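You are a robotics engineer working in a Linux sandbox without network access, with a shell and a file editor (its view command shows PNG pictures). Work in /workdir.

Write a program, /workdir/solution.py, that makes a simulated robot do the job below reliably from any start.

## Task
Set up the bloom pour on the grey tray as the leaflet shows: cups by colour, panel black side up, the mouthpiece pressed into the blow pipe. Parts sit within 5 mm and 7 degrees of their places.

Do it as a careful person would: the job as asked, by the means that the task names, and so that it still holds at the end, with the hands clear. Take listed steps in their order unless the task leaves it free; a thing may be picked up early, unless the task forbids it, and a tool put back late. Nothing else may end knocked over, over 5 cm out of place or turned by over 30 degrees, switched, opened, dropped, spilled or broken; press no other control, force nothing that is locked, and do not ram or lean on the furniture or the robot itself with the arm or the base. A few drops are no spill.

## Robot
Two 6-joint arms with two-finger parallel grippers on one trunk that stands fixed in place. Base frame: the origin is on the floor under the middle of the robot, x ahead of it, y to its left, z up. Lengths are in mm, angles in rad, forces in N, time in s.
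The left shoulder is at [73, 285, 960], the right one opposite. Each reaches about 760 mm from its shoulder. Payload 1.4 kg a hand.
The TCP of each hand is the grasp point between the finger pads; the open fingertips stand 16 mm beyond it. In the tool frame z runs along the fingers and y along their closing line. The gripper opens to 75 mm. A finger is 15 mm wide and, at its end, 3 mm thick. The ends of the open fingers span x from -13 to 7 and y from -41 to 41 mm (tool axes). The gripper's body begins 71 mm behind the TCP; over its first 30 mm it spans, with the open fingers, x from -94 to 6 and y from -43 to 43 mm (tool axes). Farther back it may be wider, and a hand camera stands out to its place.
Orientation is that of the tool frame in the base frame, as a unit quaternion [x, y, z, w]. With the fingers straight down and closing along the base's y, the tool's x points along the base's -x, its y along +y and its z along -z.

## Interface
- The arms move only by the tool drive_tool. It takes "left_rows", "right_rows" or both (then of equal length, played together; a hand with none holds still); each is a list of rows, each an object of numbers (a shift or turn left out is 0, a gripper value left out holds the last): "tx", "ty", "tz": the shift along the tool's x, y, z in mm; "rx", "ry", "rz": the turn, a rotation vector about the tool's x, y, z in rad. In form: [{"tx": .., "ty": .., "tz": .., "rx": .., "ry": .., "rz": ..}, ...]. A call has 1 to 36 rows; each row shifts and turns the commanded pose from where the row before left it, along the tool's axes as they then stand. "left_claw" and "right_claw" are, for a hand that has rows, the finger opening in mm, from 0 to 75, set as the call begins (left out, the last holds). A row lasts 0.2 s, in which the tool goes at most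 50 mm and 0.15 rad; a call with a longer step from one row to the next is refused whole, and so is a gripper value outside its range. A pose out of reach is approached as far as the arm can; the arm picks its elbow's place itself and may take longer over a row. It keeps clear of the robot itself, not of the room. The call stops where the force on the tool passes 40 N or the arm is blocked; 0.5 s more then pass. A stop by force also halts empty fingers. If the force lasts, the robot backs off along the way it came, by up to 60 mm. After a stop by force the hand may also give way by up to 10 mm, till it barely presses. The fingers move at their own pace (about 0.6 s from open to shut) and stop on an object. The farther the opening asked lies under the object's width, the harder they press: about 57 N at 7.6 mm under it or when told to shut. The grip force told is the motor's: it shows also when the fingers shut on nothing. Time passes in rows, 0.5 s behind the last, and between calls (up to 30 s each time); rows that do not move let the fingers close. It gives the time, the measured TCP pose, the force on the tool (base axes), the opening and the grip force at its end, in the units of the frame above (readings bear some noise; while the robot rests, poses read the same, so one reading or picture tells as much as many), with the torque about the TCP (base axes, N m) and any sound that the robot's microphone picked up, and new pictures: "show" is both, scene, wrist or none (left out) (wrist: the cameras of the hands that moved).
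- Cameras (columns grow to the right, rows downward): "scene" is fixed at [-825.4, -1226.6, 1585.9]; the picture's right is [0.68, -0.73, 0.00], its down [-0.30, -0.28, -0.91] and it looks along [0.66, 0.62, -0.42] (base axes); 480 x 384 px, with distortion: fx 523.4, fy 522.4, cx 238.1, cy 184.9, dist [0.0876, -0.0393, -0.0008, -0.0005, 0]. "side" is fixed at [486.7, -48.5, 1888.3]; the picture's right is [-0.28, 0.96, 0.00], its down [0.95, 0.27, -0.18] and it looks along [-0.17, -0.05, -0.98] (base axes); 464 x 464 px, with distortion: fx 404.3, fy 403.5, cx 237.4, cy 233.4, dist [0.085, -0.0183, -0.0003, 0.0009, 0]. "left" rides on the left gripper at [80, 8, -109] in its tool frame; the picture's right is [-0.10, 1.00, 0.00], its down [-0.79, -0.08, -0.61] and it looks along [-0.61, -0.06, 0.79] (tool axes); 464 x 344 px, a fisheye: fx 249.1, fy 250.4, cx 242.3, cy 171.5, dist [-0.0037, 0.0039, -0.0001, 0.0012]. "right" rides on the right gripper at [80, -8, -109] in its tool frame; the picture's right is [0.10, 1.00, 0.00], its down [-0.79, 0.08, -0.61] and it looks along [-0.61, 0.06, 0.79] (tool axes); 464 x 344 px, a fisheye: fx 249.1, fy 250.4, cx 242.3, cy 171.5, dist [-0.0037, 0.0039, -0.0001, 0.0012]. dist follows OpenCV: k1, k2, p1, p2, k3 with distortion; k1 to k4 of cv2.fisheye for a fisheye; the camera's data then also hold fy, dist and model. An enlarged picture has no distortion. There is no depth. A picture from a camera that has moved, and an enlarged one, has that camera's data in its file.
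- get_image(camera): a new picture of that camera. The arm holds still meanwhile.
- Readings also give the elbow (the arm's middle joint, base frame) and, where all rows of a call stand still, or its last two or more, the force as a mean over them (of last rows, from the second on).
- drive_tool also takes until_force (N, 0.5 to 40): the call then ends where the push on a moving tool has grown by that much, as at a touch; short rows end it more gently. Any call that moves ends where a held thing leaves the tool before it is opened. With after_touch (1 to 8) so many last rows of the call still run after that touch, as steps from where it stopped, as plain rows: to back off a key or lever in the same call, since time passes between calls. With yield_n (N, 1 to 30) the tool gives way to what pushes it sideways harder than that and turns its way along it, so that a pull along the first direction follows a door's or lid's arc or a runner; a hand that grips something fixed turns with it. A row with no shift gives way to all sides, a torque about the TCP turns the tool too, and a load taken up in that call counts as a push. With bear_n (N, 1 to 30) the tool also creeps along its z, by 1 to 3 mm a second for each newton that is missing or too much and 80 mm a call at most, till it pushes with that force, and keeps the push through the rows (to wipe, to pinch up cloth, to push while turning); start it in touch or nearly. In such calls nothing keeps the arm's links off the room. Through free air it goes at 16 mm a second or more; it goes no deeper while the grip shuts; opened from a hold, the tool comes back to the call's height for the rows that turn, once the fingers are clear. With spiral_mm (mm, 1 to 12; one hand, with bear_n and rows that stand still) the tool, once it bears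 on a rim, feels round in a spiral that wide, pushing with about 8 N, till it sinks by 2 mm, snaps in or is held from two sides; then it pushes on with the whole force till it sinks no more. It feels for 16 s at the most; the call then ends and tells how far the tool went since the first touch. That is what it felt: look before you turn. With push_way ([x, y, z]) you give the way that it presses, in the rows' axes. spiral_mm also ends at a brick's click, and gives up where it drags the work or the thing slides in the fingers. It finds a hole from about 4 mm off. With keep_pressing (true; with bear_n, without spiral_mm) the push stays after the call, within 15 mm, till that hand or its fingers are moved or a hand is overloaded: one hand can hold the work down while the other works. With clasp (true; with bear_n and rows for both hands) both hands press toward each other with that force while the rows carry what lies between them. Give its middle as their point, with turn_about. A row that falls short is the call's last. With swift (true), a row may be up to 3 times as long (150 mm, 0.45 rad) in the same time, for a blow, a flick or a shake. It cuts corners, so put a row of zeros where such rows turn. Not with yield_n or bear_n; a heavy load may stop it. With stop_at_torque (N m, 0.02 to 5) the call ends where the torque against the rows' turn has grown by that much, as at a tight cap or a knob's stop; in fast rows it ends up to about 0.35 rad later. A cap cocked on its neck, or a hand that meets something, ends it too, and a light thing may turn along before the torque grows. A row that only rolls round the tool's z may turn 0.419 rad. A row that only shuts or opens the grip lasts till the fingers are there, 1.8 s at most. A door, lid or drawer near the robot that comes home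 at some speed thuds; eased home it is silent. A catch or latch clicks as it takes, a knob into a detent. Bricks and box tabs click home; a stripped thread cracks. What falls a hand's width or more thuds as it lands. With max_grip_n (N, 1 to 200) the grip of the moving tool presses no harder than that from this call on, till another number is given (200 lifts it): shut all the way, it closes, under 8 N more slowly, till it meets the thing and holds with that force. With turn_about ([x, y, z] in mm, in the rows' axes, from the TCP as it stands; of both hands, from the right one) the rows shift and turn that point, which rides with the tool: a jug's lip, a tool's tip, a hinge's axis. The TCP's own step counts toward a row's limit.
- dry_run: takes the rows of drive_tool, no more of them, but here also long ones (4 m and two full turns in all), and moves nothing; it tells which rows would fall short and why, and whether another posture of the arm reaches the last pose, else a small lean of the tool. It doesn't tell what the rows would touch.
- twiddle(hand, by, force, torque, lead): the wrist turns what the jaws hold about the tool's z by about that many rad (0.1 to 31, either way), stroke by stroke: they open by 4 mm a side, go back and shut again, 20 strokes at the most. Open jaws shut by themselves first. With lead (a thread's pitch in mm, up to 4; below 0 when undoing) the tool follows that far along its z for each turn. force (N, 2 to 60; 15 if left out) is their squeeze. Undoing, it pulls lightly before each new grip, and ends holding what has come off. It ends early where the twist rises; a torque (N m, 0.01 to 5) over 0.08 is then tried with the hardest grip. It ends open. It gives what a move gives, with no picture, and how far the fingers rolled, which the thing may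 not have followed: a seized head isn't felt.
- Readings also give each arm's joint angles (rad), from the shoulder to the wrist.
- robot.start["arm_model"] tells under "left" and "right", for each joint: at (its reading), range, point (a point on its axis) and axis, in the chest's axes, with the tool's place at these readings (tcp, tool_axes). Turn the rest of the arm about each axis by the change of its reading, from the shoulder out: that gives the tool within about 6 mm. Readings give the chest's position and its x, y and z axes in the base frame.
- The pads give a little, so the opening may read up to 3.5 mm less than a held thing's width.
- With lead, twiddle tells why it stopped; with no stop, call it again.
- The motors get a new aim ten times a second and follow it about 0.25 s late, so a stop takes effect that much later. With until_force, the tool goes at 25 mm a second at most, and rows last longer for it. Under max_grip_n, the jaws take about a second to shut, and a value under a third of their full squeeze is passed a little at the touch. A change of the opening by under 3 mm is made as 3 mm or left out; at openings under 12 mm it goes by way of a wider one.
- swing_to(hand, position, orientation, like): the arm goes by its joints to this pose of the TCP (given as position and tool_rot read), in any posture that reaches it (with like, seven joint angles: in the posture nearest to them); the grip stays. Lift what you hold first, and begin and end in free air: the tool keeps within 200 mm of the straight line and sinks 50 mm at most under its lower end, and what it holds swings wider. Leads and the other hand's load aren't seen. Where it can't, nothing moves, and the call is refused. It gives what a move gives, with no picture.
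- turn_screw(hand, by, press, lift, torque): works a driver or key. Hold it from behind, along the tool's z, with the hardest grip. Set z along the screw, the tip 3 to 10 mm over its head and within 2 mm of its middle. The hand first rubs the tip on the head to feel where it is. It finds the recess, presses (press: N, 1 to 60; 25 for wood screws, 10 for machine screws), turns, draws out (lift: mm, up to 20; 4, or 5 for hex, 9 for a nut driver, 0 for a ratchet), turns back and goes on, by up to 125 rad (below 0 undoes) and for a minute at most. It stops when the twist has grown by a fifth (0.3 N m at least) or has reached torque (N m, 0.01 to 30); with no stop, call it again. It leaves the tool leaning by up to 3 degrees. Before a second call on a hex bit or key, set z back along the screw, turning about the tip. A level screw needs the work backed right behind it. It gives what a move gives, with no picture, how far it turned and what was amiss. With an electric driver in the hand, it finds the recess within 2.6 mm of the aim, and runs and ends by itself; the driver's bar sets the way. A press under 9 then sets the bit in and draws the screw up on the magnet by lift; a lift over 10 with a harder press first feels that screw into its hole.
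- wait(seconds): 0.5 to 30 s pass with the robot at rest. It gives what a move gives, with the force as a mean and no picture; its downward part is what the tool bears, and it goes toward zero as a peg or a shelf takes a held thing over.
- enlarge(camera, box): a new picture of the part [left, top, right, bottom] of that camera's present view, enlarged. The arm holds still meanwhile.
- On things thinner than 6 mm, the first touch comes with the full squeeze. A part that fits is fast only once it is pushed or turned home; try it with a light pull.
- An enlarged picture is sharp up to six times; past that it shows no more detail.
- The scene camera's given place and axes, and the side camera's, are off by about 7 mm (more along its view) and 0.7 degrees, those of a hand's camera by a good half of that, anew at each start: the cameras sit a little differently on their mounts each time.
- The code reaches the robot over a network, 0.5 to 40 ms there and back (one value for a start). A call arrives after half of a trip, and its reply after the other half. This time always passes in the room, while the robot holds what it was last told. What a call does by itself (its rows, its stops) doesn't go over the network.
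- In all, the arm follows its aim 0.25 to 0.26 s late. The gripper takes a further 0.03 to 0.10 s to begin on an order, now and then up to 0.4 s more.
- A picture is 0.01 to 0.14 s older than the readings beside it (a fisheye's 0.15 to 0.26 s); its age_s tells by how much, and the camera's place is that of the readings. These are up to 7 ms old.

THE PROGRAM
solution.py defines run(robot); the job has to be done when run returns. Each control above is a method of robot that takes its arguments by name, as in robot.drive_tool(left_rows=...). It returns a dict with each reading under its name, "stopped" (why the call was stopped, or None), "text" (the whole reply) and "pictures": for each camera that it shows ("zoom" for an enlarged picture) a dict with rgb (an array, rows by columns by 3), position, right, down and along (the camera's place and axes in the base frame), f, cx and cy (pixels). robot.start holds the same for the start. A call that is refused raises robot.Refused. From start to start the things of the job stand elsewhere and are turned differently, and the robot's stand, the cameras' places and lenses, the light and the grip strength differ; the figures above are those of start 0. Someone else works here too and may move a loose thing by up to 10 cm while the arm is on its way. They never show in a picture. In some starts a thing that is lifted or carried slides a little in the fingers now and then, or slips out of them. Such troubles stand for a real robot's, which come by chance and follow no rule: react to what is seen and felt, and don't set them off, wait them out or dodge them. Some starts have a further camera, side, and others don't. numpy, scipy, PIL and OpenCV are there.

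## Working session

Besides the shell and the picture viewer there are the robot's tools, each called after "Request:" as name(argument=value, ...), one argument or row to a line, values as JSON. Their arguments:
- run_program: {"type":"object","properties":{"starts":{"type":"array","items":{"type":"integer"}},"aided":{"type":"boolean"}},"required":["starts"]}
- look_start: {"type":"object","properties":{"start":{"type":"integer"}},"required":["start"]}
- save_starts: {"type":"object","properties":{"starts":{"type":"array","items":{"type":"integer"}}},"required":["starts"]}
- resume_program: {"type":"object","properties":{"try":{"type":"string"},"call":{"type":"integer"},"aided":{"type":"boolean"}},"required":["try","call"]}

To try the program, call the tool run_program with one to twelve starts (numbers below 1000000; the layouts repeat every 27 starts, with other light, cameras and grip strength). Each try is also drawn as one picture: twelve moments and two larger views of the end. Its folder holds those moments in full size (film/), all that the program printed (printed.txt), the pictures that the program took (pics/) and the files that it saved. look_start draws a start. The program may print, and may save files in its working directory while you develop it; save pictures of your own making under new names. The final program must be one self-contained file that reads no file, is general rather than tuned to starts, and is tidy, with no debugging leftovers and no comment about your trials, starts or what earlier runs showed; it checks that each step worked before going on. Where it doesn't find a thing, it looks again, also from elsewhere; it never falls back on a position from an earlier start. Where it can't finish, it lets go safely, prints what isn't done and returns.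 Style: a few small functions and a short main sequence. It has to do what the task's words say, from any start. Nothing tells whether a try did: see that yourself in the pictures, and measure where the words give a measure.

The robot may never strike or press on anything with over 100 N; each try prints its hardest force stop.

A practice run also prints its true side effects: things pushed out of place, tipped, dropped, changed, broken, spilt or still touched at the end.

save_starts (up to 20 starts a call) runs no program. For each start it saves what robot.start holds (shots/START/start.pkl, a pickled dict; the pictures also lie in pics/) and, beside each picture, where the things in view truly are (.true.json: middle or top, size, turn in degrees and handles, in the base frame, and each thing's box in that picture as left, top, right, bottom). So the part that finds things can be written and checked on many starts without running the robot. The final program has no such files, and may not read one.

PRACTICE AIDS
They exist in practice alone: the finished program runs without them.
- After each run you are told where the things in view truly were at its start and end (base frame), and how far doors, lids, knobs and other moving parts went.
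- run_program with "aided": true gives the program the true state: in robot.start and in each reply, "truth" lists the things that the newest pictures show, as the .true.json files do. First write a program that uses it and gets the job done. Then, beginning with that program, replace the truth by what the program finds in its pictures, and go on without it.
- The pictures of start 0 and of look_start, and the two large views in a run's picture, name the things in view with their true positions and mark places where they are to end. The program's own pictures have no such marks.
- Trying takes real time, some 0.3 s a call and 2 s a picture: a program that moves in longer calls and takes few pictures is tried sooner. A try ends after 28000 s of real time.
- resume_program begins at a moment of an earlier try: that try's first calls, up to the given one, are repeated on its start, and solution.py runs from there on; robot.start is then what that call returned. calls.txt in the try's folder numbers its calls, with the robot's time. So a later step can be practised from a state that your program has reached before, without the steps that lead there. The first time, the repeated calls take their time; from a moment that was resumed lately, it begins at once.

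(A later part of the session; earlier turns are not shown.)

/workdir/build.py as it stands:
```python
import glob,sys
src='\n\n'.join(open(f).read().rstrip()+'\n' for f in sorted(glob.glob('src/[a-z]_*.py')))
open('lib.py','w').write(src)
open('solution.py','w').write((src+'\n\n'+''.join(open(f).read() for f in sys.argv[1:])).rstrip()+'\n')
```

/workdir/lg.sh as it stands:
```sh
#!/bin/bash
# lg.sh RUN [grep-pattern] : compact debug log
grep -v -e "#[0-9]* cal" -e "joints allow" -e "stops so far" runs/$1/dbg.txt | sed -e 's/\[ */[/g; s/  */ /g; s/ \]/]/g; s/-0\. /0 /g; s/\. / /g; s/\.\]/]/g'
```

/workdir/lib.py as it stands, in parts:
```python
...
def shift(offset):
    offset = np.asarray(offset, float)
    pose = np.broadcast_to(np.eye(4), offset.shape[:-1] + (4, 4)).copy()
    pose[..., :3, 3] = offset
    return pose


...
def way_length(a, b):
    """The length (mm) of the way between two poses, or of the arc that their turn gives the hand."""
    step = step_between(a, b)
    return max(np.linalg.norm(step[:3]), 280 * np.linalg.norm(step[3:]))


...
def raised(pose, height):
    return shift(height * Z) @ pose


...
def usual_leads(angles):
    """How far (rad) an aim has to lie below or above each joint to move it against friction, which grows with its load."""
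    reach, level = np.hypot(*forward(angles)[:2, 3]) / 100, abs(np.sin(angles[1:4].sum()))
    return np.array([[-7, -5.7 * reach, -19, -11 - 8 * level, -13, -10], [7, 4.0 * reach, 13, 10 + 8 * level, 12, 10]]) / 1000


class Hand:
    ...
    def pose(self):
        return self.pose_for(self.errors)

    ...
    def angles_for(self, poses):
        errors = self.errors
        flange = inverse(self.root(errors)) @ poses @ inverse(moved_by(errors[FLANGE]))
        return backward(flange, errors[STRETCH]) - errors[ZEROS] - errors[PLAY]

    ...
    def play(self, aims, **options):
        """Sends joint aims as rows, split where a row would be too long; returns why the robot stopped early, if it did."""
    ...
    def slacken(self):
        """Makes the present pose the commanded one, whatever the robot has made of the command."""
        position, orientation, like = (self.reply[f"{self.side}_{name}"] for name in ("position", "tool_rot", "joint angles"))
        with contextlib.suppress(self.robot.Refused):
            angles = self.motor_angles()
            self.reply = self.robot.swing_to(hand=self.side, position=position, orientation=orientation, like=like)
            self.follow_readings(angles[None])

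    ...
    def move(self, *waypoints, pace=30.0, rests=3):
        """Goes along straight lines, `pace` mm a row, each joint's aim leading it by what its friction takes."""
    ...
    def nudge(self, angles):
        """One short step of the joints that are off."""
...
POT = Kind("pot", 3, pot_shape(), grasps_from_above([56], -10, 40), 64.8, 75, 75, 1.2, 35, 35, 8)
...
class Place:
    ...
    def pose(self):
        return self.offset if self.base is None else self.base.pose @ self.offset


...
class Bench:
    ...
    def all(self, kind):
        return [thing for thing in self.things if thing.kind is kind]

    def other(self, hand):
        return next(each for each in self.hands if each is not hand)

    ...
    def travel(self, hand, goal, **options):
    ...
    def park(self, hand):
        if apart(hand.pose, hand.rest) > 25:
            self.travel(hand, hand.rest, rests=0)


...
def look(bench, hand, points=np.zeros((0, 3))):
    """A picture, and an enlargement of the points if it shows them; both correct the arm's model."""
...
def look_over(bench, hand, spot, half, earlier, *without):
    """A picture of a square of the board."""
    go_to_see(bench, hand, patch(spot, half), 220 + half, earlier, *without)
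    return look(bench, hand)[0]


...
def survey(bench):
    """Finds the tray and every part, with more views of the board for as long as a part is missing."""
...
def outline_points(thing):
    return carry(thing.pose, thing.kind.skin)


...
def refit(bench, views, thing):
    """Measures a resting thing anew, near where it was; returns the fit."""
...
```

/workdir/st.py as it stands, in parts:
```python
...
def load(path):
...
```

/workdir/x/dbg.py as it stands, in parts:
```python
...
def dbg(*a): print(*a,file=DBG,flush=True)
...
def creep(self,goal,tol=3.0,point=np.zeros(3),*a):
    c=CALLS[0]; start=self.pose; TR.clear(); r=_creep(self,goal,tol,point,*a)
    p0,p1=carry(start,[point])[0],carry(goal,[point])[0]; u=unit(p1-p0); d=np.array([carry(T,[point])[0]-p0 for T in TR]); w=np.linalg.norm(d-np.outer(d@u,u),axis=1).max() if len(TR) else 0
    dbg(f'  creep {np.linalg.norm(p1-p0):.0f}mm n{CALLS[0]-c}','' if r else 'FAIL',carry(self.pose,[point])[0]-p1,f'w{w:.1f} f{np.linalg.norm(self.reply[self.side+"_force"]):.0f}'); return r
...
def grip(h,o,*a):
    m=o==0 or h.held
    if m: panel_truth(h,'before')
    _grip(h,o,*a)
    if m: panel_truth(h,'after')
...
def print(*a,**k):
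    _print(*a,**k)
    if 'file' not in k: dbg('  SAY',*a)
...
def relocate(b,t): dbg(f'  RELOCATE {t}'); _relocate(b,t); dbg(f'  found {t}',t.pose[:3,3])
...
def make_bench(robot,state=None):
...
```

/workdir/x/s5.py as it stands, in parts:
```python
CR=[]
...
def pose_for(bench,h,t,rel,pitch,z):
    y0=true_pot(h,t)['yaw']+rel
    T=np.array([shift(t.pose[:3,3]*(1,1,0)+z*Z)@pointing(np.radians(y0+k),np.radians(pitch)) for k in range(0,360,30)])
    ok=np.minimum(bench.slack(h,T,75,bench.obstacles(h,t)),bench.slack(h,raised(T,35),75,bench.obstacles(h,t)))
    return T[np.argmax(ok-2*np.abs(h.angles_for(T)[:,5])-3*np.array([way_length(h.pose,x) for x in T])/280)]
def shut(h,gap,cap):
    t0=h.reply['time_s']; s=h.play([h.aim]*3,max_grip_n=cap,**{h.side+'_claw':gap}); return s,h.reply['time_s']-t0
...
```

Request:
run_program(
  starts=[0,2,7,13],
  aided=true,
)

```text
start 0: the program ran to its end; ended at 303 s after 208 calls; force stops 0; side effects: bs pot0 broken; bs pot1 broken; bs pot2 broken; picture: runs/048_start0/film.png
truly, at the start (base frame, mm): stand pot middle [472.0, 236.0, 759.0], turned -101.0 degrees; stand pot middle [442.0, 362.0, 759.0], turned 180.0 degrees; primed oval panel middle [267.0, 302.0, 787.0], turned -90.0 degrees; mixing stick middle [483.0, -195.0, 794.0], turned 0.0 degrees; lidded black paint cup middle [292.0, -308.0, 754.0], turned -90.0 degrees; lidded white paint cup middle [220.0, -404.0, 754.0], turned -76.0 degrees; stand pot middle [387.0, -300.0, 759.0], turned -80.0 degrees; lidded pink paint cup middle [217.0, -308.0, 754.0], turned -90.0 degrees; mixing stick middle [483.0, -318.0, 794.0], turned 0.0 degrees; mixing stick middle [483.0, -236.0, 794.0], turned 0.0 degrees; lidded yellow paint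 cup middle [217.0, -228.0, 754.0], turned -90.0 degrees; mixing stick middle [483.0, -359.0, 794.0], turned 0.0 degrees; lidded purple paint cup middle [292.0, -228.0, 754.0], turned -90.0 degrees; activator bottle middle [326.0, -403.0, 771.0], turned -24.0 degrees; short blow pipe middle [377.0, -395.0, 802.0], turned 180.0 degrees; mixing stick middle [483.0, -277.0, 794.0], turned 0.0 degrees
truly, at the end (base frame, mm): stand pot middle [471.0, 236.0, 759.0], turned -101.0 degrees; stand pot middle [442.0, 362.0, 759.0], turned 180.0 degrees; primed oval panel middle [267.0, 302.0, 787.0], turned -90.0 degrees; mixing stick middle [483.0, -195.0, 794.0], turned 0.0 degrees; lidded black paint cup middle [292.0, -308.0, 754.0], turned -90.0 degrees; lidded white paint cup middle [220.0, -404.0, 754.0], turned -76.0 degrees; stand pot middle [387.0, -300.0, 759.0], turned -80.0 degrees; lidded pink paint cup middle [217.0, -308.0, 754.0], turned -90.0 degrees; mixing stick middle [483.0, -318.0, 794.0], turned 0.0 degrees; mixing stick middle [484.0, -236.0, 794.0], turned 0.0 degrees; lidded yellow paint cup middle [217.0, -228.0, 754.0], turned -90.0 degrees; mixing stick middle [483.0, -359.0, 794.0], turned 0.0 degrees; lidded purple paint cup middle [292.0, -228.0, 754.0], turned -90.0 degrees; activator bottle middle [326.0, -403.0, 771.0], turned -24.0 degrees; short blow pipe middle [377.0, -395.0, 802.0], turned 180.0 degrees; mixing stick middle [483.0, -277.0, 794.0], turned 0.0 degrees
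pot0 rel15 p0 g64 z56: 8>15 c14S>15 c12S>17 8>14 7>9 12>3
pot0 rel0 p0 g65 z54: c1S>1 CRACK
pot1 rel15 p0 g64 z54: c31S>28/62.7 c0S>0 CRACK
pot2 rel0 p0 g65 z56: 16>22 c21S>13 c14>11 c15S>20 c14>17 16>13
pot2 rel8 p0 g64 z55: c430(2.0s)>2 CRACK

start 2: the program ran to its end; ended at 288 s after 187 calls; force stops 0; side effects: bs pot0 broken; bs pot1 broken; bs pot2 broken; picture: runs/048_start2/film.png
truly, at the start (base frame, mm): stand pot middle [442.0, 287.0, 759.0], turned -130.0 degrees; stand pot middle [442.0, 412.0, 759.0], turned 180.0 degrees; primed oval panel middle [267.0, 352.0, 787.0], turned -90.0 degrees; mixing stick middle [483.0, -145.0, 794.0], turned 0.0 degrees; lidded black paint cup middle [292.0, -258.0, 754.0], turned -90.0 degrees; lidded white paint cup middle [217.0, -338.0, 754.0], turned -90.0 degrees; stand pot middle [387.0, -250.0, 759.0], turned -80.0 degrees; lidded pink paint cup middle [195.0, -246.0, 754.0], turned -167.0 degrees; mixing stick middle [483.0, -268.0, 794.0], turned 0.0 degrees; mixing stick middle [483.0, -186.0, 794.0], turned 0.0 degrees; lidded yellow paint cup middle [217.0, -178.0, 754.0], turned -90.0 degrees; mixing stick middle [483.0, -309.0, 794.0], turned 0.0 degrees; lidded purple paint cup middle [292.0, -178.0, 754.0], turned -90.0 degrees; activator bottle middle [322.0, -367.0, 771.0], turned -68.0 degrees; short blow pipe middle [377.0, -345.0, 802.0], turned 180.0 degrees; mixing stick middle [483.0, -227.0, 794.0], turned 0.0 degrees
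truly, at the end (base frame, mm): stand pot middle [443.0, 287.0, 759.0], turned -130.0 degrees; stand pot middle [442.0, 410.0, 759.0], turned -180.0 degrees; primed oval panel middle [267.0, 352.0, 787.0], turned -90.0 degrees; mixing stick middle [483.0, -145.0, 794.0], turned 0.0 degrees; lidded black paint cup middle [292.0, -258.0, 754.0], turned -90.0 degrees; lidded white paint cup middle [217.0, -338.0, 754.0], turned -90.0 degrees; stand pot middle [387.0, -250.0, 759.0], turned -80.0 degrees; lidded pink paint cup middle [195.0, -246.0, 754.0], turned -167.0 degrees; mixing stick middle [483.0, -268.0, 794.0], turned 0.0 degrees; mixing stick middle [483.0, -186.0, 794.0], turned 0.0 degrees; lidded yellow paint cup middle [217.0, -178.0, 754.0], turned -90.0 degrees; mixing stick middle [483.0, -309.0, 794.0], turned 0.0 degrees; lidded purple paint cup middle [292.0, -178.0, 754.0], turned -90.0 degrees; activator bottle middle [322.0, -367.0, 771.0], turned -68.0 degrees; short blow pipe middle [377.0, -345.0, 802.0], turned 180.0 degrees; mixing stick middle [483.0, -227.0, 794.0], turned 0.0 degrees
pot0 rel15 p0 g64 z57: 5>9 6>6 8>8 8>9 13>9 c14S>16/63.3
pot0 rel15 p20 g64 z56: c21S>16 c12S>15 16>15 c19S>16 c1S>0 CRACK
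pot1 rel8 p0 g64 z56: 25S>26 19>18 21>21 c1S>0 CRACK
pot2 rel8 p0 g64 z55: c0S>1 CRACK

start 7: the program ran to its end; ended at 609 s after 446 calls; force stops 0; side effects: bs pot0 broken; bs pot2 broken; picture: runs/048_start7/film.png
truly, at the start (base frame, mm): stand pot middle [492.0, 287.0, 759.0], turned -130.0 degrees; stand pot middle [492.0, 412.0, 759.0], turned 180.0 degrees; primed oval panel middle [317.0, 352.0, 787.0], turned -90.0 degrees; mixing stick middle [533.0, -145.0, 794.0], turned 0.0 degrees; lidded black paint cup middle [342.0, -258.0, 754.0], turned -90.0 degrees; lidded white paint cup middle [241.0, -326.0, 754.0], turned 93.0 degrees; stand pot middle [437.0, -250.0, 759.0], turned -80.0 degrees; lidded pink paint cup middle [267.0, -258.0, 754.0], turned -90.0 degrees; mixing stick middle [533.0, -268.0, 794.0], turned 0.0 degrees; mixing stick middle [533.0, -186.0, 794.0], turned 0.0 degrees; lidded yellow paint cup middle [267.0, -178.0, 754.0], turned -90.0 degrees; mixing stick middle [533.0, -309.0, 794.0], turned 0.0 degrees; lidded purple paint cup middle [342.0, -178.0, 754.0], turned -90.0 degrees; activator bottle middle [330.0, -358.0, 771.0], turned 100.0 degrees; short blow pipe middle [427.0, -345.0, 802.0], turned 180.0 degrees; mixing stick middle [533.0, -227.0, 794.0], turned 0.0 degrees
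truly, at the end (base frame, mm): stand pot middle [440.0, 324.0, 759.0], turned -127.0 degrees; stand pot middle [492.0, 413.0, 759.0], turned -180.0 degrees; primed oval panel middle [317.0, 352.0, 787.0], turned -90.0 degrees; mixing stick middle [533.0, -145.0, 794.0], turned 0.0 degrees; lidded black paint cup middle [342.0, -258.0, 754.0], turned -90.0 degrees; lidded white paint cup middle [241.0, -326.0, 754.0], turned 93.0 degrees; stand pot middle [435.0, -251.0, 759.0], turned -80.0 degrees; lidded pink paint cup middle [267.0, -258.0, 754.0], turned -90.0 degrees; mixing stick middle [533.0, -268.0, 794.0], turned 0.0 degrees; mixing stick middle [533.0, -186.0, 794.0], turned 0.0 degrees; lidded yellow paint cup middle [267.0, -178.0, 754.0], turned -90.0 degrees; mixing stick middle [533.0, -309.0, 794.0], turned 0.0 degrees; lidded purple paint cup middle [342.0, -178.0, 754.0], turned -90.0 degrees; activator bottle middle [330.0, -358.0, 771.0], turned 100.0 degrees; short blow pipe middle [427.0, -345.0, 802.0], turned 180.0 degrees; mixing stick middle [533.0, -227.0, 794.0], turned 0.0 degrees
pot0 rel0 p20 g65 z54: c32S>32 c0S>0 CRACK
pot1 rel8 p0 g64 z54: 0>0 1>1 0>0 1>0 1>1 c1(2.3s)>1/61.9
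pot1 rel15 p20 g64 z55: c1>0/62.9 c1>1/62.9 c1>2/64.9 c0>2/64.9 c1>0/64.9 c1>1/62.9
pot1 rel15 p20 g64 z56: c0>1/64.9 0>1 1>0 1>0 0>0 c1>0/64.9
pot1 rel8 p0 g64 z56: c0>0/64.9 1>1 c1>0/64.9 0>1 0>2 c0>1/64.9
pot1 rel0 p0 g65 z55: c0>2 c0>0 1>0 1>0 c2>0 c1>0
pot1 rel15 p0 g64 z55: c0>1/62.9 1>1 1>0 1>1 c1>1/64.9 c1>2/62.9
pot1 rel8 p0 g64 z57: c0>1/62.9 c0>0/64.9 1>0 1>0 0>1 c0>0/62.9
pot2 rel0 p0 g65 z55: 21>27 21>21 24>27 23>24 20>20 21>21
pot2 rel15 p20 g64 z56: 17>17 c16S>18 c0S>0 CRACK

start 13: the program ran to its end; ended at 375 s after 261 calls; force stops 0; side effects: bs pot0 broken; bs pot1 broken; bs pot2 broken; picture: runs/048_start13/film.png
truly, at the start (base frame, mm): stand pot middle [442.0, 287.0, 759.0], turned -130.0 degrees; stand pot middle [442.0, 412.0, 759.0], turned 180.0 degrees; primed oval panel middle [267.0, 352.0, 787.0], turned -90.0 degrees; mixing stick middle [483.0, -145.0, 794.0], turned 0.0 degrees; lidded black paint cup middle [292.0, -258.0, 754.0], turned -90.0 degrees; lidded white paint cup middle [217.0, -338.0, 754.0], turned -90.0 degrees; stand pot middle [387.0, -250.0, 759.0], turned -80.0 degrees; lidded pink paint cup middle [217.0, -258.0, 754.0], turned -90.0 degrees; mixing stick middle [483.0, -268.0, 794.0], turned 0.0 degrees; mixing stick middle [483.0, -186.0, 794.0], turned 0.0 degrees; lidded yellow paint cup middle [217.0, -178.0, 754.0], turned -90.0 degrees; mixing stick middle [483.0, -309.0, 794.0], turned 0.0 degrees; lidded purple paint cup middle [292.0, -178.0, 754.0], turned -90.0 degrees; activator bottle middle [292.0, -338.0, 771.0], turned -90.0 degrees; short blow pipe middle [377.0, -345.0, 802.0], turned 180.0 degrees; mixing stick middle [483.0, -227.0, 794.0], turned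 0.0 degrees
truly, at the end (base frame, mm): stand pot middle [442.0, 287.0, 759.0], turned -130.0 degrees; stand pot middle [442.0, 413.0, 759.0], turned -180.0 degrees; primed oval panel middle [267.0, 352.0, 787.0], turned -90.0 degrees; mixing stick middle [483.0, -145.0, 794.0], turned 0.0 degrees; lidded black paint cup middle [292.0, -258.0, 754.0], turned -90.0 degrees; lidded white paint cup middle [217.0, -338.0, 754.0], turned -90.0 degrees; stand pot middle [387.0, -250.0, 759.0], turned -80.0 degrees; lidded pink paint cup middle [217.0, -258.0, 754.0], turned -90.0 degrees; mixing stick middle [483.0, -268.0, 794.0], turned 0.0 degrees; mixing stick middle [483.0, -186.0, 794.0], turned 0.0 degrees; lidded yellow paint cup middle [217.0, -178.0, 754.0], turned -90.0 degrees; mixing stick middle [483.0, -309.0, 794.0], turned 0.0 degrees; lidded purple paint cup middle [292.0, -178.0, 754.0], turned -90.0 degrees; activator bottle middle [292.0, -338.0, 771.0], turned -90.0 degrees; short blow pipe middle [377.0, -345.0, 802.0], turned 180.0 degrees; mixing stick middle [483.0, -227.0, 794.0], turned 0.0 degrees
pot0 rel15 p20 g64 z55: 19>12 c24S>26/62.8 16S>17 c3S>1 CRACK
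pot1 rel15 p0 g64 z57: 9S>12 c17S>16/63.2 c13S>13 c20S>9 12>7 13>9
pot1 rel8 p0 g64 z57: 26>24 24>23 22>22 25>23 21>27 c0S>2 CRACK
pot2 rel15 p0 g64 z56: c16S>18/63.2 7>8 c14S>15/63.2 c12S>17 10>12 9>9
pot2 rel0 p20 g65 z54: c23>27 24S>23 c3S>11 c6S>9 10>8 c1S>0 CRACK
```

```bash
cd /workdir && python - <<'E'
s=open('x/s5.py').read()
a=s.index('def shut'); 
s=s[:a]+'''def shut(h,gap,rows):
    t0=h.reply['time_s']; s=h.play([h.aim]*rows,**{h.side+'_claw':gap}); return s,h.reply['time_s']-t0
def run(robot):
  bench=make_bench(robot); rng=np.random.default_rng(int(abs(robot.start['left_position'][0])*100)); TAB={}
  try:
    for h in bench.hands[::-1]: h.move(h.rest,rests=0)
    survey(bench); T1=time.time()
    for k,t in enumerate(sorted(bench.all(POT),key=lambda t:-t.pose[1,3])):
      h=bench.hands[0 if t.pose[1,3]>0 else 1]; bench.park(bench.other(h)); h.grip(75); CR.clear()
      try:
        look_over(bench,h,t.pose[:2,3],60,[])
        while not CR and time.time()-T1<(k+1)*SPAN:
          rel,pitch,gap0=CONDS[rng.integers(len(CONDS))]
          bench.travel(h,raised(pose_for(bench,h,t,rel,pitch,56),30))
          if not refit(bench,look(bench,h,outline_points(t)),t).good: relocate(bench,t); continue
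          T=pose_for(bench,h,t,rel,pitch,56)
          if way_length(h.pose,raised(T,30))>30: continue
          h.creep(raised(T,22)); h.creep(T,1.5); out=[]
          for rep in range(10):
            frac,rows=(0,0,0.4,-0.3)[rng.integers(4)],(1,3)[rng.integers(2)]; gap=gap0+frac
            h.nudge(h.angles_for(T@shift(Y*(-1)**rep*0.8))); h.leads=0.75*usual_leads(h.angles); h.slacken()
            s,dt=shut(h,gap,rows); q=h.squeeze; g1=h.gap
            h.reply=robot.wait(seconds=0.8); CALLS[0]+=1; CR.extend([1]*('crack' in h.reply['text']))
            g=f"{gap}r{rows}z{h.pose[2,3]:.0f}:{q*10:.0f}{'S' if s else ''}({dt:.1f})>{h.squeeze*10:.0f}/{g1},{h.gap}"; dbg('  C',rel,pitch,g)
            odd=abs(h.gap-h.squeeze/7.5-round(gap))>0.55 or dt>1.75 and not s
            shut(h,75,1); TAB[frac!=0,rows]=TAB.get((frac!=0,rows),0)+np.array([1,bool(s),odd,bool(CR)])
            if odd or CR: out.append(g)
            if CR: out.append('CRACK'); break
          if out: print(f'pot{k} rel{rel} p{pitch}:',' '.join(out))
          h.creep(raised(T,30))
      except Trouble as e: print(repr(e))
  except Exception as e: traceback.print_exc(limit=-2)
  print({k:v.tolist() for k,v in TAB.items()})
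SPAN=300
CONDS=[(15,0,64),(15,0,65),(0,0,65),(15,20,64),(8,0,64)]
'''
open('x/s5.py','w').write(s)
E
python build.py x/dbg.py x/s5.py
```

```text
(no output)
```

Request:
run_program(
  starts=[0,2,5,13],
  aided=true,
)

```text
start 0: the program ran to its end; ended at 419 s after 357 calls; force stops 0; side effects: bs pot1 broken; bs pot2 broken; picture: runs/049_start0/film.png
truly, at the start (base frame, mm): stand pot middle [472.0, 236.0, 759.0], turned -101.0 degrees; stand pot middle [442.0, 362.0, 759.0], turned 180.0 degrees; primed oval panel middle [267.0, 302.0, 787.0], turned -90.0 degrees; mixing stick middle [483.0, -195.0, 794.0], turned 0.0 degrees; lidded black paint cup middle [292.0, -308.0, 754.0], turned -90.0 degrees; lidded white paint cup middle [220.0, -404.0, 754.0], turned -76.0 degrees; stand pot middle [387.0, -300.0, 759.0], turned -80.0 degrees; lidded pink paint cup middle [217.0, -308.0, 754.0], turned -90.0 degrees; mixing stick middle [483.0, -318.0, 794.0], turned 0.0 degrees; mixing stick middle [483.0, -236.0, 794.0], turned 0.0 degrees; lidded yellow paint cup middle [217.0, -228.0, 754.0], turned -90.0 degrees; mixing stick middle [483.0, -359.0, 794.0], turned 0.0 degrees; lidded purple paint cup middle [292.0, -228.0, 754.0], turned -90.0 degrees; activator bottle middle [326.0, -403.0, 771.0], turned -24.0 degrees; short blow pipe middle [377.0, -395.0, 802.0], turned 180.0 degrees; mixing stick middle [483.0, -277.0, 794.0], turned 0.0 degrees
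truly, at the end (base frame, mm): stand pot middle [472.0, 236.0, 759.0], turned -100.0 degrees; stand pot middle [442.0, 362.0, 759.0], turned -180.0 degrees; primed oval panel middle [267.0, 302.0, 787.0], turned -90.0 degrees; mixing stick middle [483.0, -195.0, 794.0], turned 0.0 degrees; lidded black paint cup middle [292.0, -308.0, 754.0], turned -90.0 degrees; lidded white paint cup middle [220.0, -404.0, 754.0], turned -76.0 degrees; stand pot middle [390.0, -299.0, 759.0], turned -80.0 degrees; lidded pink paint cup middle [217.0, -308.0, 754.0], turned -90.0 degrees; mixing stick middle [483.0, -318.0, 794.0], turned 0.0 degrees; mixing stick middle [483.0, -236.0, 794.0], turned 0.0 degrees; lidded yellow paint cup middle [217.0, -228.0, 754.0], turned -90.0 degrees; mixing stick middle [483.0, -359.0, 794.0], turned 0.0 degrees; lidded purple paint cup middle [292.0, -228.0, 754.0], turned -90.0 degrees; activator bottle middle [326.0, -403.0, 771.0], turned -24.0 degrees; short blow pipe middle [377.0, -395.0, 802.0], turned 180.0 degrees; mixing stick middle [483.0, -277.0, 794.0], turned 0.0 degrees
pot0 rel15 p0: 63.7r1z55:25S(1.7)>26/62.4,62.4 63.7r1z56:19S(1.6)>27/62.4,62.4 63.7r3z56:28S(1.7)>27/62.4,62.4 63.7r1z58:23S(1.7)>20/62.3,62.3 63.7r3z58:27S(1.6)>20/62.3,62.3
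pot0 rel15 p20: 63.7r3z58:16S(1.7)>24/62.4,62.4 63.7r3z58:18S(1.6)>20/62.4,62.4
pot0 rel0 p0: 64.7r1z56:16S(2.2)>9/64.5,64.5 65r3z56:15(1.5)>21/63.4,63.4
pot1 rel0 p0: 64.7r3z56:37S(1.8)>30/63.6,63.6 64.7r3z55:12S(1.7)>0/65.2,64.3 CRACK
pot2 rel15 p0: 63.7r1z57:1S(1.8)>1/64.0,64.0 CRACK
{(False, 3): [13, 4, 1, 0], (True, 1): [12, 11, 4, 1], (False, 1): [5, 3, 0, 0], (True, 3): [10, 9, 6, 1]}

start 2: the program ran to its end; ended at 654 s after 583 calls; force stops 0; side effects: bs pot0 broken; bs pot2 broken; picture: runs/049_start2/film.png
truly, at the start (base frame, mm): stand pot middle [442.0, 287.0, 759.0], turned -130.0 degrees; stand pot middle [442.0, 412.0, 759.0], turned 180.0 degrees; primed oval panel middle [267.0, 352.0, 787.0], turned -90.0 degrees; mixing stick middle [483.0, -145.0, 794.0], turned 0.0 degrees; lidded black paint cup middle [292.0, -258.0, 754.0], turned -90.0 degrees; lidded white paint cup middle [217.0, -338.0, 754.0], turned -90.0 degrees; stand pot middle [387.0, -250.0, 759.0], turned -80.0 degrees; lidded pink paint cup middle [195.0, -246.0, 754.0], turned -167.0 degrees; mixing stick middle [483.0, -268.0, 794.0], turned 0.0 degrees; mixing stick middle [483.0, -186.0, 794.0], turned 0.0 degrees; lidded yellow paint cup middle [217.0, -178.0, 754.0], turned -90.0 degrees; mixing stick middle [483.0, -309.0, 794.0], turned 0.0 degrees; lidded purple paint cup middle [292.0, -178.0, 754.0], turned -90.0 degrees; activator bottle middle [322.0, -367.0, 771.0], turned -68.0 degrees; short blow pipe middle [377.0, -345.0, 802.0], turned 180.0 degrees; mixing stick middle [483.0, -227.0, 794.0], turned 0.0 degrees
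truly, at the end (base frame, mm): stand pot middle [437.0, 286.0, 759.0], turned -131.0 degrees; stand pot middle [441.0, 411.0, 759.0], turned 180.0 degrees; primed oval panel middle [267.0, 352.0, 787.0], turned -90.0 degrees; mixing stick middle [484.0, -145.0, 794.0], turned 0.0 degrees; lidded black paint cup middle [292.0, -258.0, 754.0], turned -90.0 degrees; lidded white paint cup middle [217.0, -338.0, 754.0], turned -90.0 degrees; stand pot middle [389.0, -249.0, 759.0], turned -80.0 degrees; lidded pink paint cup middle [195.0, -246.0, 754.0], turned -167.0 degrees; mixing stick middle [484.0, -268.0, 794.0], turned 0.0 degrees; mixing stick middle [484.0, -186.0, 794.0], turned 0.0 degrees; lidded yellow paint cup middle [217.0, -178.0, 754.0], turned -90.0 degrees; mixing stick middle [484.0, -309.0, 794.0], turned 0.0 degrees; lidded purple paint cup middle [292.0, -178.0, 754.0], turned -90.0 degrees; activator bottle middle [322.0, -367.0, 771.0], turned -68.0 degrees; short blow pipe middle [377.0, -345.0, 802.0], turned 180.0 degrees; mixing stick middle [484.0, -227.0, 794.0], turned 0.0 degrees
pot0 rel15 p0: 63.7r1z55:22S(1.9)>19/62.9,62.9 63.7r3z55:26S(1.8)>27/62.9,62.9 63.7r1z55:1S(1.9)>0/64.0,64.0 CRACK
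pot1 rel15 p0: 64.7r3z57:0(1.6)>8/65.7,64.0 64.7r3z56:22S(1.7)>26/63.3,63.3 64.7r3z56:18S(1.7)>25/63.1,63.1 64.7r1z56:20S(1.7)>20/63.1,63.1
pot1 rel15 p0: 63.7r1z56:25S(1.7)>27/62.9,62.9 63.7r3z56:20S(1.7)>22/62.9,62.9 63.7r1z57:12(0.9)>13/63.6,63.6 64.4r3z56:17(1.5)>18/62.9,62.9
pot1 rel8 p0: 63.7r3z54:23S(2.0)>22/63.1,63.1 63.7r1z55:25S(1.8)>23/63.1,63.1 63.7r3z55:25S(1.9)>27/63.1,63.1 63.7r1z55:19S(1.8)>21/63.1,63.1
pot1 rel15 p20: 63.7r1z56:18S(1.7)>20/61.9,61.9 63.7r3z57:14(1.5)>129/61.9,64.6
pot1 rel15 p0: 63.7r1z55:153S(2.2)>7/64.8,63.1
pot2 rel15 p20: 63.7r3z55:27S(1.9)>26/63.3,63.3 63.7r1z55:19S(1.8)>28/62.9,62.9 63.7r1z55:25S(2.2)>26/62.7,62.7 63.7r3z56:23S(1.8)>26/62.9,62.9 64.4r1z56:22S(1.7)>24/63.1,63.1
pot2 rel15 p0: 64.7r3z57:0(1.5)>0/65.0,65.0 CRACK
{(False, 1): [12, 2, 0, 0], (False, 3): [16, 5, 0, 0], (True, 3): [21, 14, 11, 1], (True, 1): [20, 16, 11, 1]}

start 5: the program ran to its end; ended at 614 s after 562 calls; force stops 0; side effects: bs pot1 broken; bs pot2 broken; picture: runs/049_start5/film.png
truly, at the start (base frame, mm): stand pot middle [427.0, 244.0, 759.0], turned 14.0 degrees; stand pot middle [442.0, 362.0, 759.0], turned 180.0 degrees; primed oval panel middle [267.0, 302.0, 787.0], turned -90.0 degrees; mixing stick middle [483.0, -195.0, 794.0], turned 0.0 degrees; lidded black paint cup middle [292.0, -308.0, 754.0], turned -90.0 degrees; lidded white paint cup middle [213.0, -409.0, 754.0], turned -137.0 degrees; stand pot middle [387.0, -300.0, 759.0], turned -80.0 degrees; lidded pink paint cup middle [217.0, -308.0, 754.0], turned -90.0 degrees; mixing stick middle [483.0, -318.0, 794.0], turned 0.0 degrees; mixing stick middle [483.0, -236.0, 794.0], turned 0.0 degrees; lidded yellow paint cup middle [217.0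, -228.0, 754.0], turned -90.0 degrees; mixing stick middle [483.0, -359.0, 794.0], turned 0.0 degrees; lidded purple paint cup middle [292.0, -228.0, 754.0], turned -90.0 degrees; activator bottle middle [291.0, -404.0, 771.0], turned -168.0 degrees; short blow pipe middle [377.0, -395.0, 802.0], turned -180.0 degrees; mixing stick middle [483.0, -277.0, 794.0], turned 0.0 degrees
truly, at the end (base frame, mm): stand pot middle [427.0, 243.0, 759.0], turned 14.0 degrees; stand pot middle [444.0, 362.0, 759.0], turned -180.0 degrees; primed oval panel middle [267.0, 302.0, 787.0], turned -90.0 degrees; mixing stick middle [484.0, -195.0, 794.0], turned 0.0 degrees; lidded black paint cup middle [292.0, -308.0, 754.0], turned -90.0 degrees; lidded white paint cup middle [213.0, -409.0, 754.0], turned -137.0 degrees; stand pot middle [387.0, -301.0, 759.0], turned -86.0 degrees; lidded pink paint cup middle [217.0, -308.0, 754.0], turned -90.0 degrees; mixing stick middle [484.0, -318.0, 794.0], turned 0.0 degrees; mixing stick middle [484.0, -236.0, 794.0], turned 0.0 degrees; lidded yellow paint cup middle [217.0, -228.0, 754.0], turned -90.0 degrees; mixing stick middle [484.0, -359.0, 794.0], turned 0.0 degrees; lidded purple paint cup middle [292.0, -228.0, 754.0], turned -90.0 degrees; activator bottle middle [291.0, -404.0, 771.0], turned -168.0 degrees; short blow pipe middle [377.0, -395.0, 802.0], turned 180.0 degrees; mixing stick middle [484.0, -277.0, 794.0], turned 0.0 degrees
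pot0 rel15 p20: 63.7r3z56:30S(1.8)>30/62.8,62.8 64.4r1z56:24S(1.7)>24/63.4,63.4
pot0 rel15 p0: 64.7r1z54:24S(1.8)>19/63.9,63.9 65.4r1z54:19S(1.8)>17/64.0,64.0
pot0 rel15 p20: 63.7r3z54:28S(1.8)>32/63.1,63.1 63.7r1z56:27S(1.8)>27/63.1,63.1 63.7r3z56:27S(1.8)>29/62.8,62.8
pot1 rel0 p0: 64.7r1z56:33S(1.9)>34/64.5,64.5 65r3z56:23S(1.7)>30/64.5,64.5
pot1 rel15 p0: 63.7r1z58:16S(1.6)>24/62.2,62.2 63.7r1z57:1S(1.6)>1/63.8,63.8 CRACK
pot2 rel8 p0: 63.7r3z54:33S(1.8)>35/63.0,63.0 63.7r3z56:20S(1.6)>26/62.2,62.2 63.7r1z57:35(0.7)>7/61.9,64.8
pot2 rel15 p0: 63.7r1z57:33(0.7)>1/61.9,64.6 64.4r3z56:1(1.5)>0/64.3,64.3 CRACK
{(False, 3): [23, 2, 1, 0], (False, 1): [15, 1, 0, 0], (True, 1): [20, 13, 8, 1], (True, 3): [13, 10, 5, 1]}

start 13: the program ran to its end; ended at 623 s after 557 calls; force stops 0; side effects: bs pot0 broken; bs pot1 broken; bs pot2 broken; picture: runs/049_start13/film.png
truly, at the start (base frame, mm): stand pot middle [442.0, 287.0, 759.0], turned -130.0 degrees; stand pot middle [442.0, 412.0, 759.0], turned 180.0 degrees; primed oval panel middle [267.0, 352.0, 787.0], turned -90.0 degrees; mixing stick middle [483.0, -145.0, 794.0], turned 0.0 degrees; lidded black paint cup middle [292.0, -258.0, 754.0], turned -90.0 degrees; lidded white paint cup middle [217.0, -338.0, 754.0], turned -90.0 degrees; stand pot middle [387.0, -250.0, 759.0], turned -80.0 degrees; lidded pink paint cup middle [217.0, -258.0, 754.0], turned -90.0 degrees; mixing stick middle [483.0, -268.0, 794.0], turned 0.0 degrees; mixing stick middle [483.0, -186.0, 794.0], turned 0.0 degrees; lidded yellow paint cup middle [217.0, -178.0, 754.0], turned -90.0 degrees; mixing stick middle [483.0, -309.0, 794.0], turned 0.0 degrees; lidded purple paint cup middle [292.0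, -178.0, 754.0], turned -90.0 degrees; activator bottle middle [292.0, -338.0, 771.0], turned -90.0 degrees; short blow pipe middle [377.0, -345.0, 802.0], turned 180.0 degrees; mixing stick middle [483.0, -227.0, 794.0], turned 0.0 degrees
truly, at the end (base frame, mm): stand pot middle [442.0, 288.0, 759.0], turned -135.0 degrees; stand pot middle [442.0, 412.0, 759.0], turned -180.0 degrees; primed oval panel middle [267.0, 352.0, 787.0], turned -90.0 degrees; mixing stick middle [483.0, -145.0, 794.0], turned 0.0 degrees; lidded black paint cup middle [292.0, -258.0, 754.0], turned -90.0 degrees; lidded white paint cup middle [217.0, -338.0, 754.0], turned -90.0 degrees; stand pot middle [385.0, -251.0, 759.0], turned -80.0 degrees; lidded pink paint cup middle [217.0, -258.0, 754.0], turned -90.0 degrees; mixing stick middle [483.0, -268.0, 794.0], turned 0.0 degrees; mixing stick middle [483.0, -186.0, 794.0], turned 0.0 degrees; lidded yellow paint cup middle [217.0, -178.0, 754.0], turned -90.0 degrees; mixing stick middle [483.0, -309.0, 794.0], turned 0.0 degrees; lidded purple paint cup middle [292.0, -178.0, 754.0], turned -90.0 degrees; activator bottle middle [292.0, -338.0, 771.0], turned -90.0 degrees; short blow pipe middle [377.0, -345.0, 802.0], turned 180.0 degrees; mixing stick middle [483.0, -227.0, 794.0], turned 0.0 degrees
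pot0 rel0 p0: 64.7r3z57:6S(1.8)>4/65.1,64.4
pot0 rel15 p20: 64.4r1z55:33(0.7)>0/62.4,65.1 63.7r3z55:2(2.0)>0/64.7,63.6 CRACK
pot1 rel15 p0: 63.7r3z54:26S(1.9)>30/63.2,63.2
pot1 rel8 p0: 63.7r3z55:29S(1.9)>33/63.2,63.2 63.7r3z56:1(1.6)>0/64.7,64.7
pot1 rel8 p0: 63.7r1z55:323S(2.3)>0/60.1,63.2 CRACK
pot2 rel15 p0: 64.7r1z56:20S(1.6)>20/63.2,63.2 64.7r1z56:21S(1.6)>21/63.2,63.2 64.7r1z56:21S(1.6)>18/63.2,63.2 64.7r3z56:21S(1.6)>21/63.2,63.2 64.7r3z56:17S(1.6)>19/63.2,63.2
pot2 rel0 p0: 64.7r1z55:26S(1.7)>24/63.6,63.6 64.7r1z56:27S(1.7)>21/63.6,63.6 64.7r1z57:20S(1.6)>30/63.6,63.6
pot2 rel0 p0: 64.7r1z57:23S(1.7)>21/63.2,63.2 64.7r1z56:23S(1.5)>21/63.6,63.6 65.4r3z55:2S(1.7)>0/65.5,65.5 CRACK
{(False, 3): [20, 9, 0, 0], (False, 1): [13, 2, 0, 0], (True, 3): [15, 12, 7, 2], (True, 1): [17, 12, 10, 1]}
```

```bash
cd /workdir && cat runs/049_start*/dbg.txt | grep "^  C" | python -c "
import sys,re,collections,numpy as np
D=collections.defaultdict(list)
for l in sys.stdin:
    m=re.match(r'  C (\d+) (\d+) ([\d.]+)r(\d)z(\d+):(\d+)(S?)\(([\d.]+)\)>(\d+)/([\d.]+),([\d.]+)',l)
    D[m[3],m[4],m[7]].append((float(m[8]),float(m[11])-int(m[9])/75,int(m[9])))
for k in sorted(D):
    a=np.array(D[k]); print(k,len(a),'dt',dict(sorted(collections.Counter(a[:,0].tolist()).items())),'cmd',dict(sorted(collections.Counter((np.round(a[:,1]*2)/2).tolist()).items())),'F %.0f'%a[:,2].mean())
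"; grep -h -A0 "STOP" runs/049_start0/dbg.txt | cut -c12-200 | sed 's/^ *[0-9]* //' | sort | uniq -c | head -5
```

```text
('63.7', '1', '') 5 dt {0.7: 2, 0.9: 1, 1.1: 1, 1.7: 1} cmd {63.5: 1, 64.0: 2, 64.5: 2} F 10
('63.7', '1', 'S') 17 dt {1.6: 3, 1.7: 4, 1.8: 5, 1.9: 2, 2.2: 2, 2.3: 1} cmd {61.5: 1, 62.0: 4, 62.5: 5, 63.0: 4, 64.0: 3} F 17
('63.7', '3', '') 3 dt {1.5: 1, 1.6: 1, 2.0: 1} cmd {63.0: 1, 63.5: 1, 64.5: 1} F 43
('63.7', '3', 'S') 18 dt {1.6: 3, 1.7: 3, 1.8: 6, 1.9: 4, 2.0: 1, 2.3: 1} cmd {62.0: 5, 62.5: 8, 63.0: 4, 64.0: 1} F 26
('64', '1', '') 24 dt {0.7: 2, 0.8: 1, 0.9: 13, 1.0: 6, 1.1: 1, 1.3: 1} cmd {64.0: 23, 64.5: 1} F 13
('64', '1', 'S') 3 dt {1.7: 1, 1.9: 2} cmd {63.5: 2, 64.0: 1} F 11
('64', '3', '') 37 dt {1.1: 6, 1.3: 21, 1.4: 10} cmd {64.0: 36, 64.5: 1} F 12
('64', '3', 'S') 8 dt {1.9: 1, 2.0: 3, 2.1: 1, 2.3: 3} cmd {63.5: 2, 64.0: 6} F 11
('64.4', '1', '') 9 dt {0.7: 4, 0.9: 3, 1.0: 2} cmd {64.0: 8, 65.0: 1} F 9
('64.4', '1', 'S') 15 dt {1.7: 7, 1.8: 4, 1.9: 3, 2.1: 1} cmd {63.0: 2, 64.0: 13} F 13
('64.4', '3', '') 6 dt {1.3: 2, 1.4: 2, 1.5: 2} cmd {62.5: 1, 64.0: 4, 64.5: 1} F 6
('64.4', '3', 'S') 11 dt {1.6: 2, 1.7: 4, 1.8: 2, 1.9: 2, 2.1: 1} cmd {64.0: 8, 64.5: 3} F 10
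('64.7', '1', 'S') 12 dt {1.5: 1, 1.6: 4, 1.7: 4, 1.8: 1, 1.9: 1, 2.2: 1} cmd {63.0: 6, 63.5: 4, 64.0: 1, 64.5: 1} F 22
('64.7', '3', '') 2 dt {1.5: 1, 1.6: 1} cmd {64.0: 1, 65.0: 1} F 4
('64.7', '3', 'S') 7 dt {1.6: 2, 1.7: 3, 1.8: 2} cmd {63.0: 5, 64.5: 2} F 18
('65', '1', '') 13 dt {0.7: 1, 0.8: 1, 0.9: 6, 1.0: 3, 1.1: 2} cmd {65.0: 13} F 11
('65', '1', 'S') 5 dt {1.6: 1, 1.7: 1, 1.8: 1, 1.9: 2} cmd {64.5: 2, 65.0: 3} F 9
('65', '3', '') 15 dt {1.1: 4, 1.3: 6, 1.4: 2, 1.5: 2, 1.6: 1} cmd {63.0: 1, 65.0: 14} F 16
('65', '3', 'S') 12 dt {1.7: 3, 1.8: 3, 1.9: 3, 2.0: 1, 2.1: 2} cmd {64.0: 1, 65.0: 11} F 11
('65.4', '1', '') 3 dt {0.7: 1, 0.9: 1, 1.0: 1} cmd {65.0: 3} F 2
('65.4', '1', 'S') 8 dt {1.6: 1, 1.7: 4, 1.8: 3} cmd {64.0: 1, 64.5: 1, 65.0: 6} F 15
('65.4', '3', '') 3 dt {1.3: 2, 1.4: 1} cmd {65.0: 3} F 7
('65.4', '3', 'S') 9 dt {1.7: 5, 1.8: 4} cmd {65.0: 8, 65.5: 1} F 9
     26 
     13 stopped in row 1 (left hand): the held thing left the tool; the commanded pose is now the measured one
      1 stopped in row 1 (right hand): the held thing left the tool; the commanded pose is now the measured one
      3 stopped in row 2 (left hand): the held thing left the tool; the commanded pose is now the measured one
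      9 stopped in row 3 (left hand): the held thing left the tool; the commanded pose is now the measured one
```

```bash
cd /workdir && ls runs/047_start7/pics | tail -4; ls runs/047_start7/film | head -3; ./lg.sh 047_start7 | awk '/^== call 764/{p=1} p' | grep -v -e "creep" -e "grip " | cut -c1-170 | head -60
```

```text
996_right.json
996_right.png
997_zoom.json
997_zoom.png
00_0s.png
01_57s.png
02_150s.png
== call 764 t1742 right stick [139 -274.3] -> [111.5 126 7.9] cost 18 yaw -1 pitch 60 h 100
 #125 refit stick 128/0.81 [0 -0.1 -0.2 0 -0.1 -0.3] -> [140.2 -273.7 -0.4] yaw -0 lean 0.1 ERR[-0.5 0.2 -0.4]
 #126 refit stick 75/0.96 [0.5 0 -0.2 -0.1 1.3 0.1] -> [140.1 -275 -1.5] yaw -0 lean 1.3 ERR[0.8 -1 -1.5]
 took 1.0 57.7N z 98
 #128 refit black cup 116/0.92 [0 0 0 0 0 0] -> [112.2 126.5 4.9] yaw 1 lean 0.2 ERR[0.5 0.3 -0.1]
 #128 hold 128/0.88 [-0.1 0.2 0 -0.3 -0.5 -0.2] ERR[1.4 -0.7 -1.4]
 #130 refit black cup 137/0.69 [0 0 0 0 0 -0] -> [112.4 127 5.3] yaw 1 lean 0.2 ERR[0.7 0.8 0.3]
 #130 hold 114/0.78 [0.3 0 0 -0.1 0.6 -0.1] ERR[1.2 -0.7 -1.9]
 #132 refit stick 103/0.77 [-0.1 -0.8 0 -0.1 -0.2 -0.3] -> [113.3 126.8 8.3] yaw 91 lean 0.4 ERR[0.4 -2.8 -0.7]
 PUT stick misfit [0.9 0.4]
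== call 833 t1878 right stick [139.1 -315] -> [111.8 64.1 7.8] cost 16 yaw 1 pitch 60 h 100
 #134 refit stick 110/0.70 [0.1 0 -0.1 0.1 0.1 0] -> [140.2 -314.6 -0.6] yaw 0 lean 0.2 ERR[-1.3 0.2 -0.6]
 #135 refit stick 76/0.96 [0.4 -0.1 -0.2 -0.2 1 0.1] -> [140.8 -315.2 -0.4] yaw 0 lean 1.0 ERR[0.3 -0.1 -0.4]
 took 1.0 58.1N z 100
 #137 refit white cup 87/1.00 [0 0 0 0 0 0] -> [111.8 63.5 4.5] yaw 1 lean 0.0 ERR[0.2 -0.6 -0.5]
 #137 hold 126/0.86 [0.2 0.2 0 -0.1 0.4 -0.1] ERR[0.5 -0.1 -0.7]
 #139 refit white cup 105/0.91 [0 0.1 0 0 0 -0] -> [112 64.5 4.5] yaw 1 lean 0.0 ERR[0.3 0.4 -0.5]
 #139 hold 127/0.87 [0.1 0 0 -0.1 0.2 -0.1] ERR[0.2 0 -0]
 #141 refit stick 106/0.79 [-0.1 0.1 0.1 -0.2 -0.1 0] -> [111.8 64.4 7.6] yaw 91 lean 0.2 ERR[0.9 3.2 -1.4]
 PUT stick misfit [0.4 0.2]
== call 914 t2047 right stick [139.3 -355.8] -> [111.3 -0.3 7.7] cost 14 yaw -0 pitch 40 h 100
 #143 refit stick 126/0.80 [0.3 0 0.2 0.1 0.5 -0.1] -> [140.3 -355.7 0] yaw -0 lean 0.5 ERR[-0.8 0.1 0]
 #144 refit stick 76/0.96 [0.2 0 -0.1 0 0.4 0.2] -> [140.1 -355.7 -0.4] yaw 0 lean 0.4 ERR[-1.2 0.2 -0.4]
 took 1.0 58.0N z 98
 #146 refit purple cup 255/0.90 [0 0 -0.1 0 0 0] -> [111 -0.6 4.1] yaw -0 lean 0.1 ERR[0.3 0.3 -0.9]
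 #146 hold 110/0.80 [-0.1 0.1 0 -0.3 -0.3 -0] ERR[0.8 -1.7 -0.7]
 #148 refit purple cup 252/0.91 [0 0 0 0 0 -0] -> [111.3 -0.9 4.2] yaw 0 lean 0.2 ERR[0.6 0.1 -0.8]
 #148 hold 111/0.80 [0 0 0 -0.1 0 -0.2] ERR[1.4 -1.4 0.1]
 #150 refit stick 101/0.75 [0 0.3 0 -0.1 0 -0] -> [111 -0.9 7.2] yaw 90 lean 0.1 ERR[0.3 -1.8 -1.8]
 PUT stick misfit [0.4 0.1]
== call 988 t2205 right stick [139.2 -233.2] -> [111.7 -62.7 7.9] cost 16 yaw -0 pitch 40 h 119
 #152 refit stick 129/0.82 [0.3 0 0.2 0 0.6 -0.2] -> [140.9 -232.4 -0.2] yaw 0 lean 0.6 ERR[-0.1 0.6 -0.2]
 #153 refit stick 71/0.90 [0 -0.1 -0.2 -0.1 -0.1 0.1] -> [140.4 -232.7 -0.5] yaw 0 lean 0.1 ERR[-1.4 0.3 -0.5]
 took 1.0 58.5N z 117
 #155 refit pink cup 206/0.91 [0 -0.2 -0.2 0 0 -0] -> [111.5 -62.8 3.8] yaw -178 lean 0.1 ERR[0.8 0.2 -1.2]
 #155 hold 125/0.74 [-0.2 0.1 0 -0.5 -0.4 -0.1] ERR[0.9 -1.5 -1.7]
 #157 refit pink cup 218/0.89 [0 0.1 0.1 0 0 0] -> [111.5 -63.4 4] yaw -177 lean 0.1 ERR[0.9 -0.4 -1]
 #157 hold 133/0.80 [-0.1 0 0 -0.1 -0.1 -0.2] ERR[-0.5 -2 -1.5]
 #159 refit stick 60/0.45 [0 -0.8 -0.1 -0.1 -0.2 0.6] -> [111.5 -63.4 7] yaw 93 lean 0.1 ERR[2 -3.4 -2]
 RELOCATE stick
 #163 refit stick 65/0.43 [0.8 -1.6 -0.1 0.3 -0.1 -0.1] -> [32.6 -466.6 0] yaw 145 lean 0.0 ERR[-109.1 -274.7 0]
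 found stick [32.6 -466.6 0]
 PUT stick misfit [411.1 52.5]
== call 1066 t2386 right stick [139.4 -192.5] -> [111.5 -63.4 7] cost 11 yaw -0 pitch 40 h 100
 #165 refit stick 135/0.85 [0.3 0 0.2 0 0.6 0] -> [140.8 -191.6 -0] yaw 0 lean 0.6 ERR[-0.3 0.4 -0]
 #166 refit stick 76/0.96 [0.2 0 -0.2 0 0.4 0.2] -> [140.2 -191.7 -0.6] yaw 0 lean 0.4 ERR[-1 0.2 -0.6]
 took 1.0 57.6N z 98
 #168 refit pink cup 251/0.89 [0 0.1 0 0 0 -0] -> [110.8 -63.9 4.2] yaw -177 lean 0.2 ERR[0.1 0.1 -0.8]
 #168 hold 92/0.65 [0 0.2 0 -0.3 0.1 0.1] ERR[1 -2.5 -1.6]
 #170 refit pink cup 223/0.76 [0 0 0 0 0 -0] -> [110.8 -64 4.1] yaw -178 lean 0.2 ERR[0.1 -1 -0.9]
 #170 hold 114/0.80 [-0.4 -0.1 0 -0.2 -1 -0.3] ERR[1.3 -2.1 -0.9]
 #172 refit pink cup 48/0.17 [0.5 0.5 0 0 0 -2.9] -> [110.8 -64 4.1] yaw -178 lean 0.2 ERR[-1.9 1 -34.9]
 #172 hold 69/0.49 [0.3 0 0.1 -0.3 1.1 -0.1] ERR[0.6 -2.2 -1.5]
 #174 refit pink cup 79/0.30 [1.9 -15.5 3.1 0.2 0 3.6] -> [110.8 -64 4.1] yaw -178 lean 0.2 ERR[1.1 2 -22.9]
 #174 hold 89/0.63 [0.5 0.1 0.1 -0.2 1.5 -0.2] ERR[2.3 -3.5 -2]
 #176 refit pink cup 44/0.16 [-0.3 1.7 -0.3 0 0 -1.3] -> [110.8 -64 4.1] yaw -178 lean 0.2 ERR[1.1 2 -31.9]
 #176 hold 78/0.55 [0.2 0 0 -0.1 0.7 -0.2] ERR[1.8 -2.2 1.3]
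 #178 refit pink cup 90/0.34 [5.4 -16 4.7 0.1 0 3.5] -> [110.8 -64 4.1] yaw -178 lean 0.2 ERR[4.1 -2 -19.9]
 #178 hold 81/0.57 [0.1 -0.1 0 0 0.3 0.2] ERR[1.3 -3.6 -1.2]
 SAY the stick does not go into its place
```

```bash
cd /workdir && ls start0 start0/pics; python - <<'E'
import json,glob
for f in glob.glob('/workdir/start0/**/*.json',recursive=True)+glob.glob('/workdir/shots/0/**/*side*.true.json',recursive=True):
    d=json.load(open(f)); print(f, list(d)[:12] if isinstance(d,dict) else [t['name'] for t in d][:30])
E
```

```text
start0:
pics

start0/pics:
000_left.json
000_left.png
000_right.json
000_right.png
000_scene.json
000_scene.png
000_side.json
000_side.png
/workdir/start0/pics/000_left.json ['position', 'right', 'down', 'along', 'f', 'cx', 'cy', 'fy', 'dist', 'model', 'age_s']
/workdir/start0/pics/000_scene.json ['position', 'right', 'down', 'along', 'f', 'cx', 'cy', 'fy', 'dist', 'model', 'age_s']
/workdir/start0/pics/000_side.json ['position', 'right', 'down', 'along', 'f', 'cx', 'cy', 'fy', 'dist', 'model', 'age_s']
/workdir/start0/pics/000_right.json ['position', 'right', 'down', 'along', 'f', 'cx', 'cy', 'fy', 'dist', 'model', 'age_s']
/workdir/shots/0/pics/000_side.true.json ['time_s', 'things']
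```

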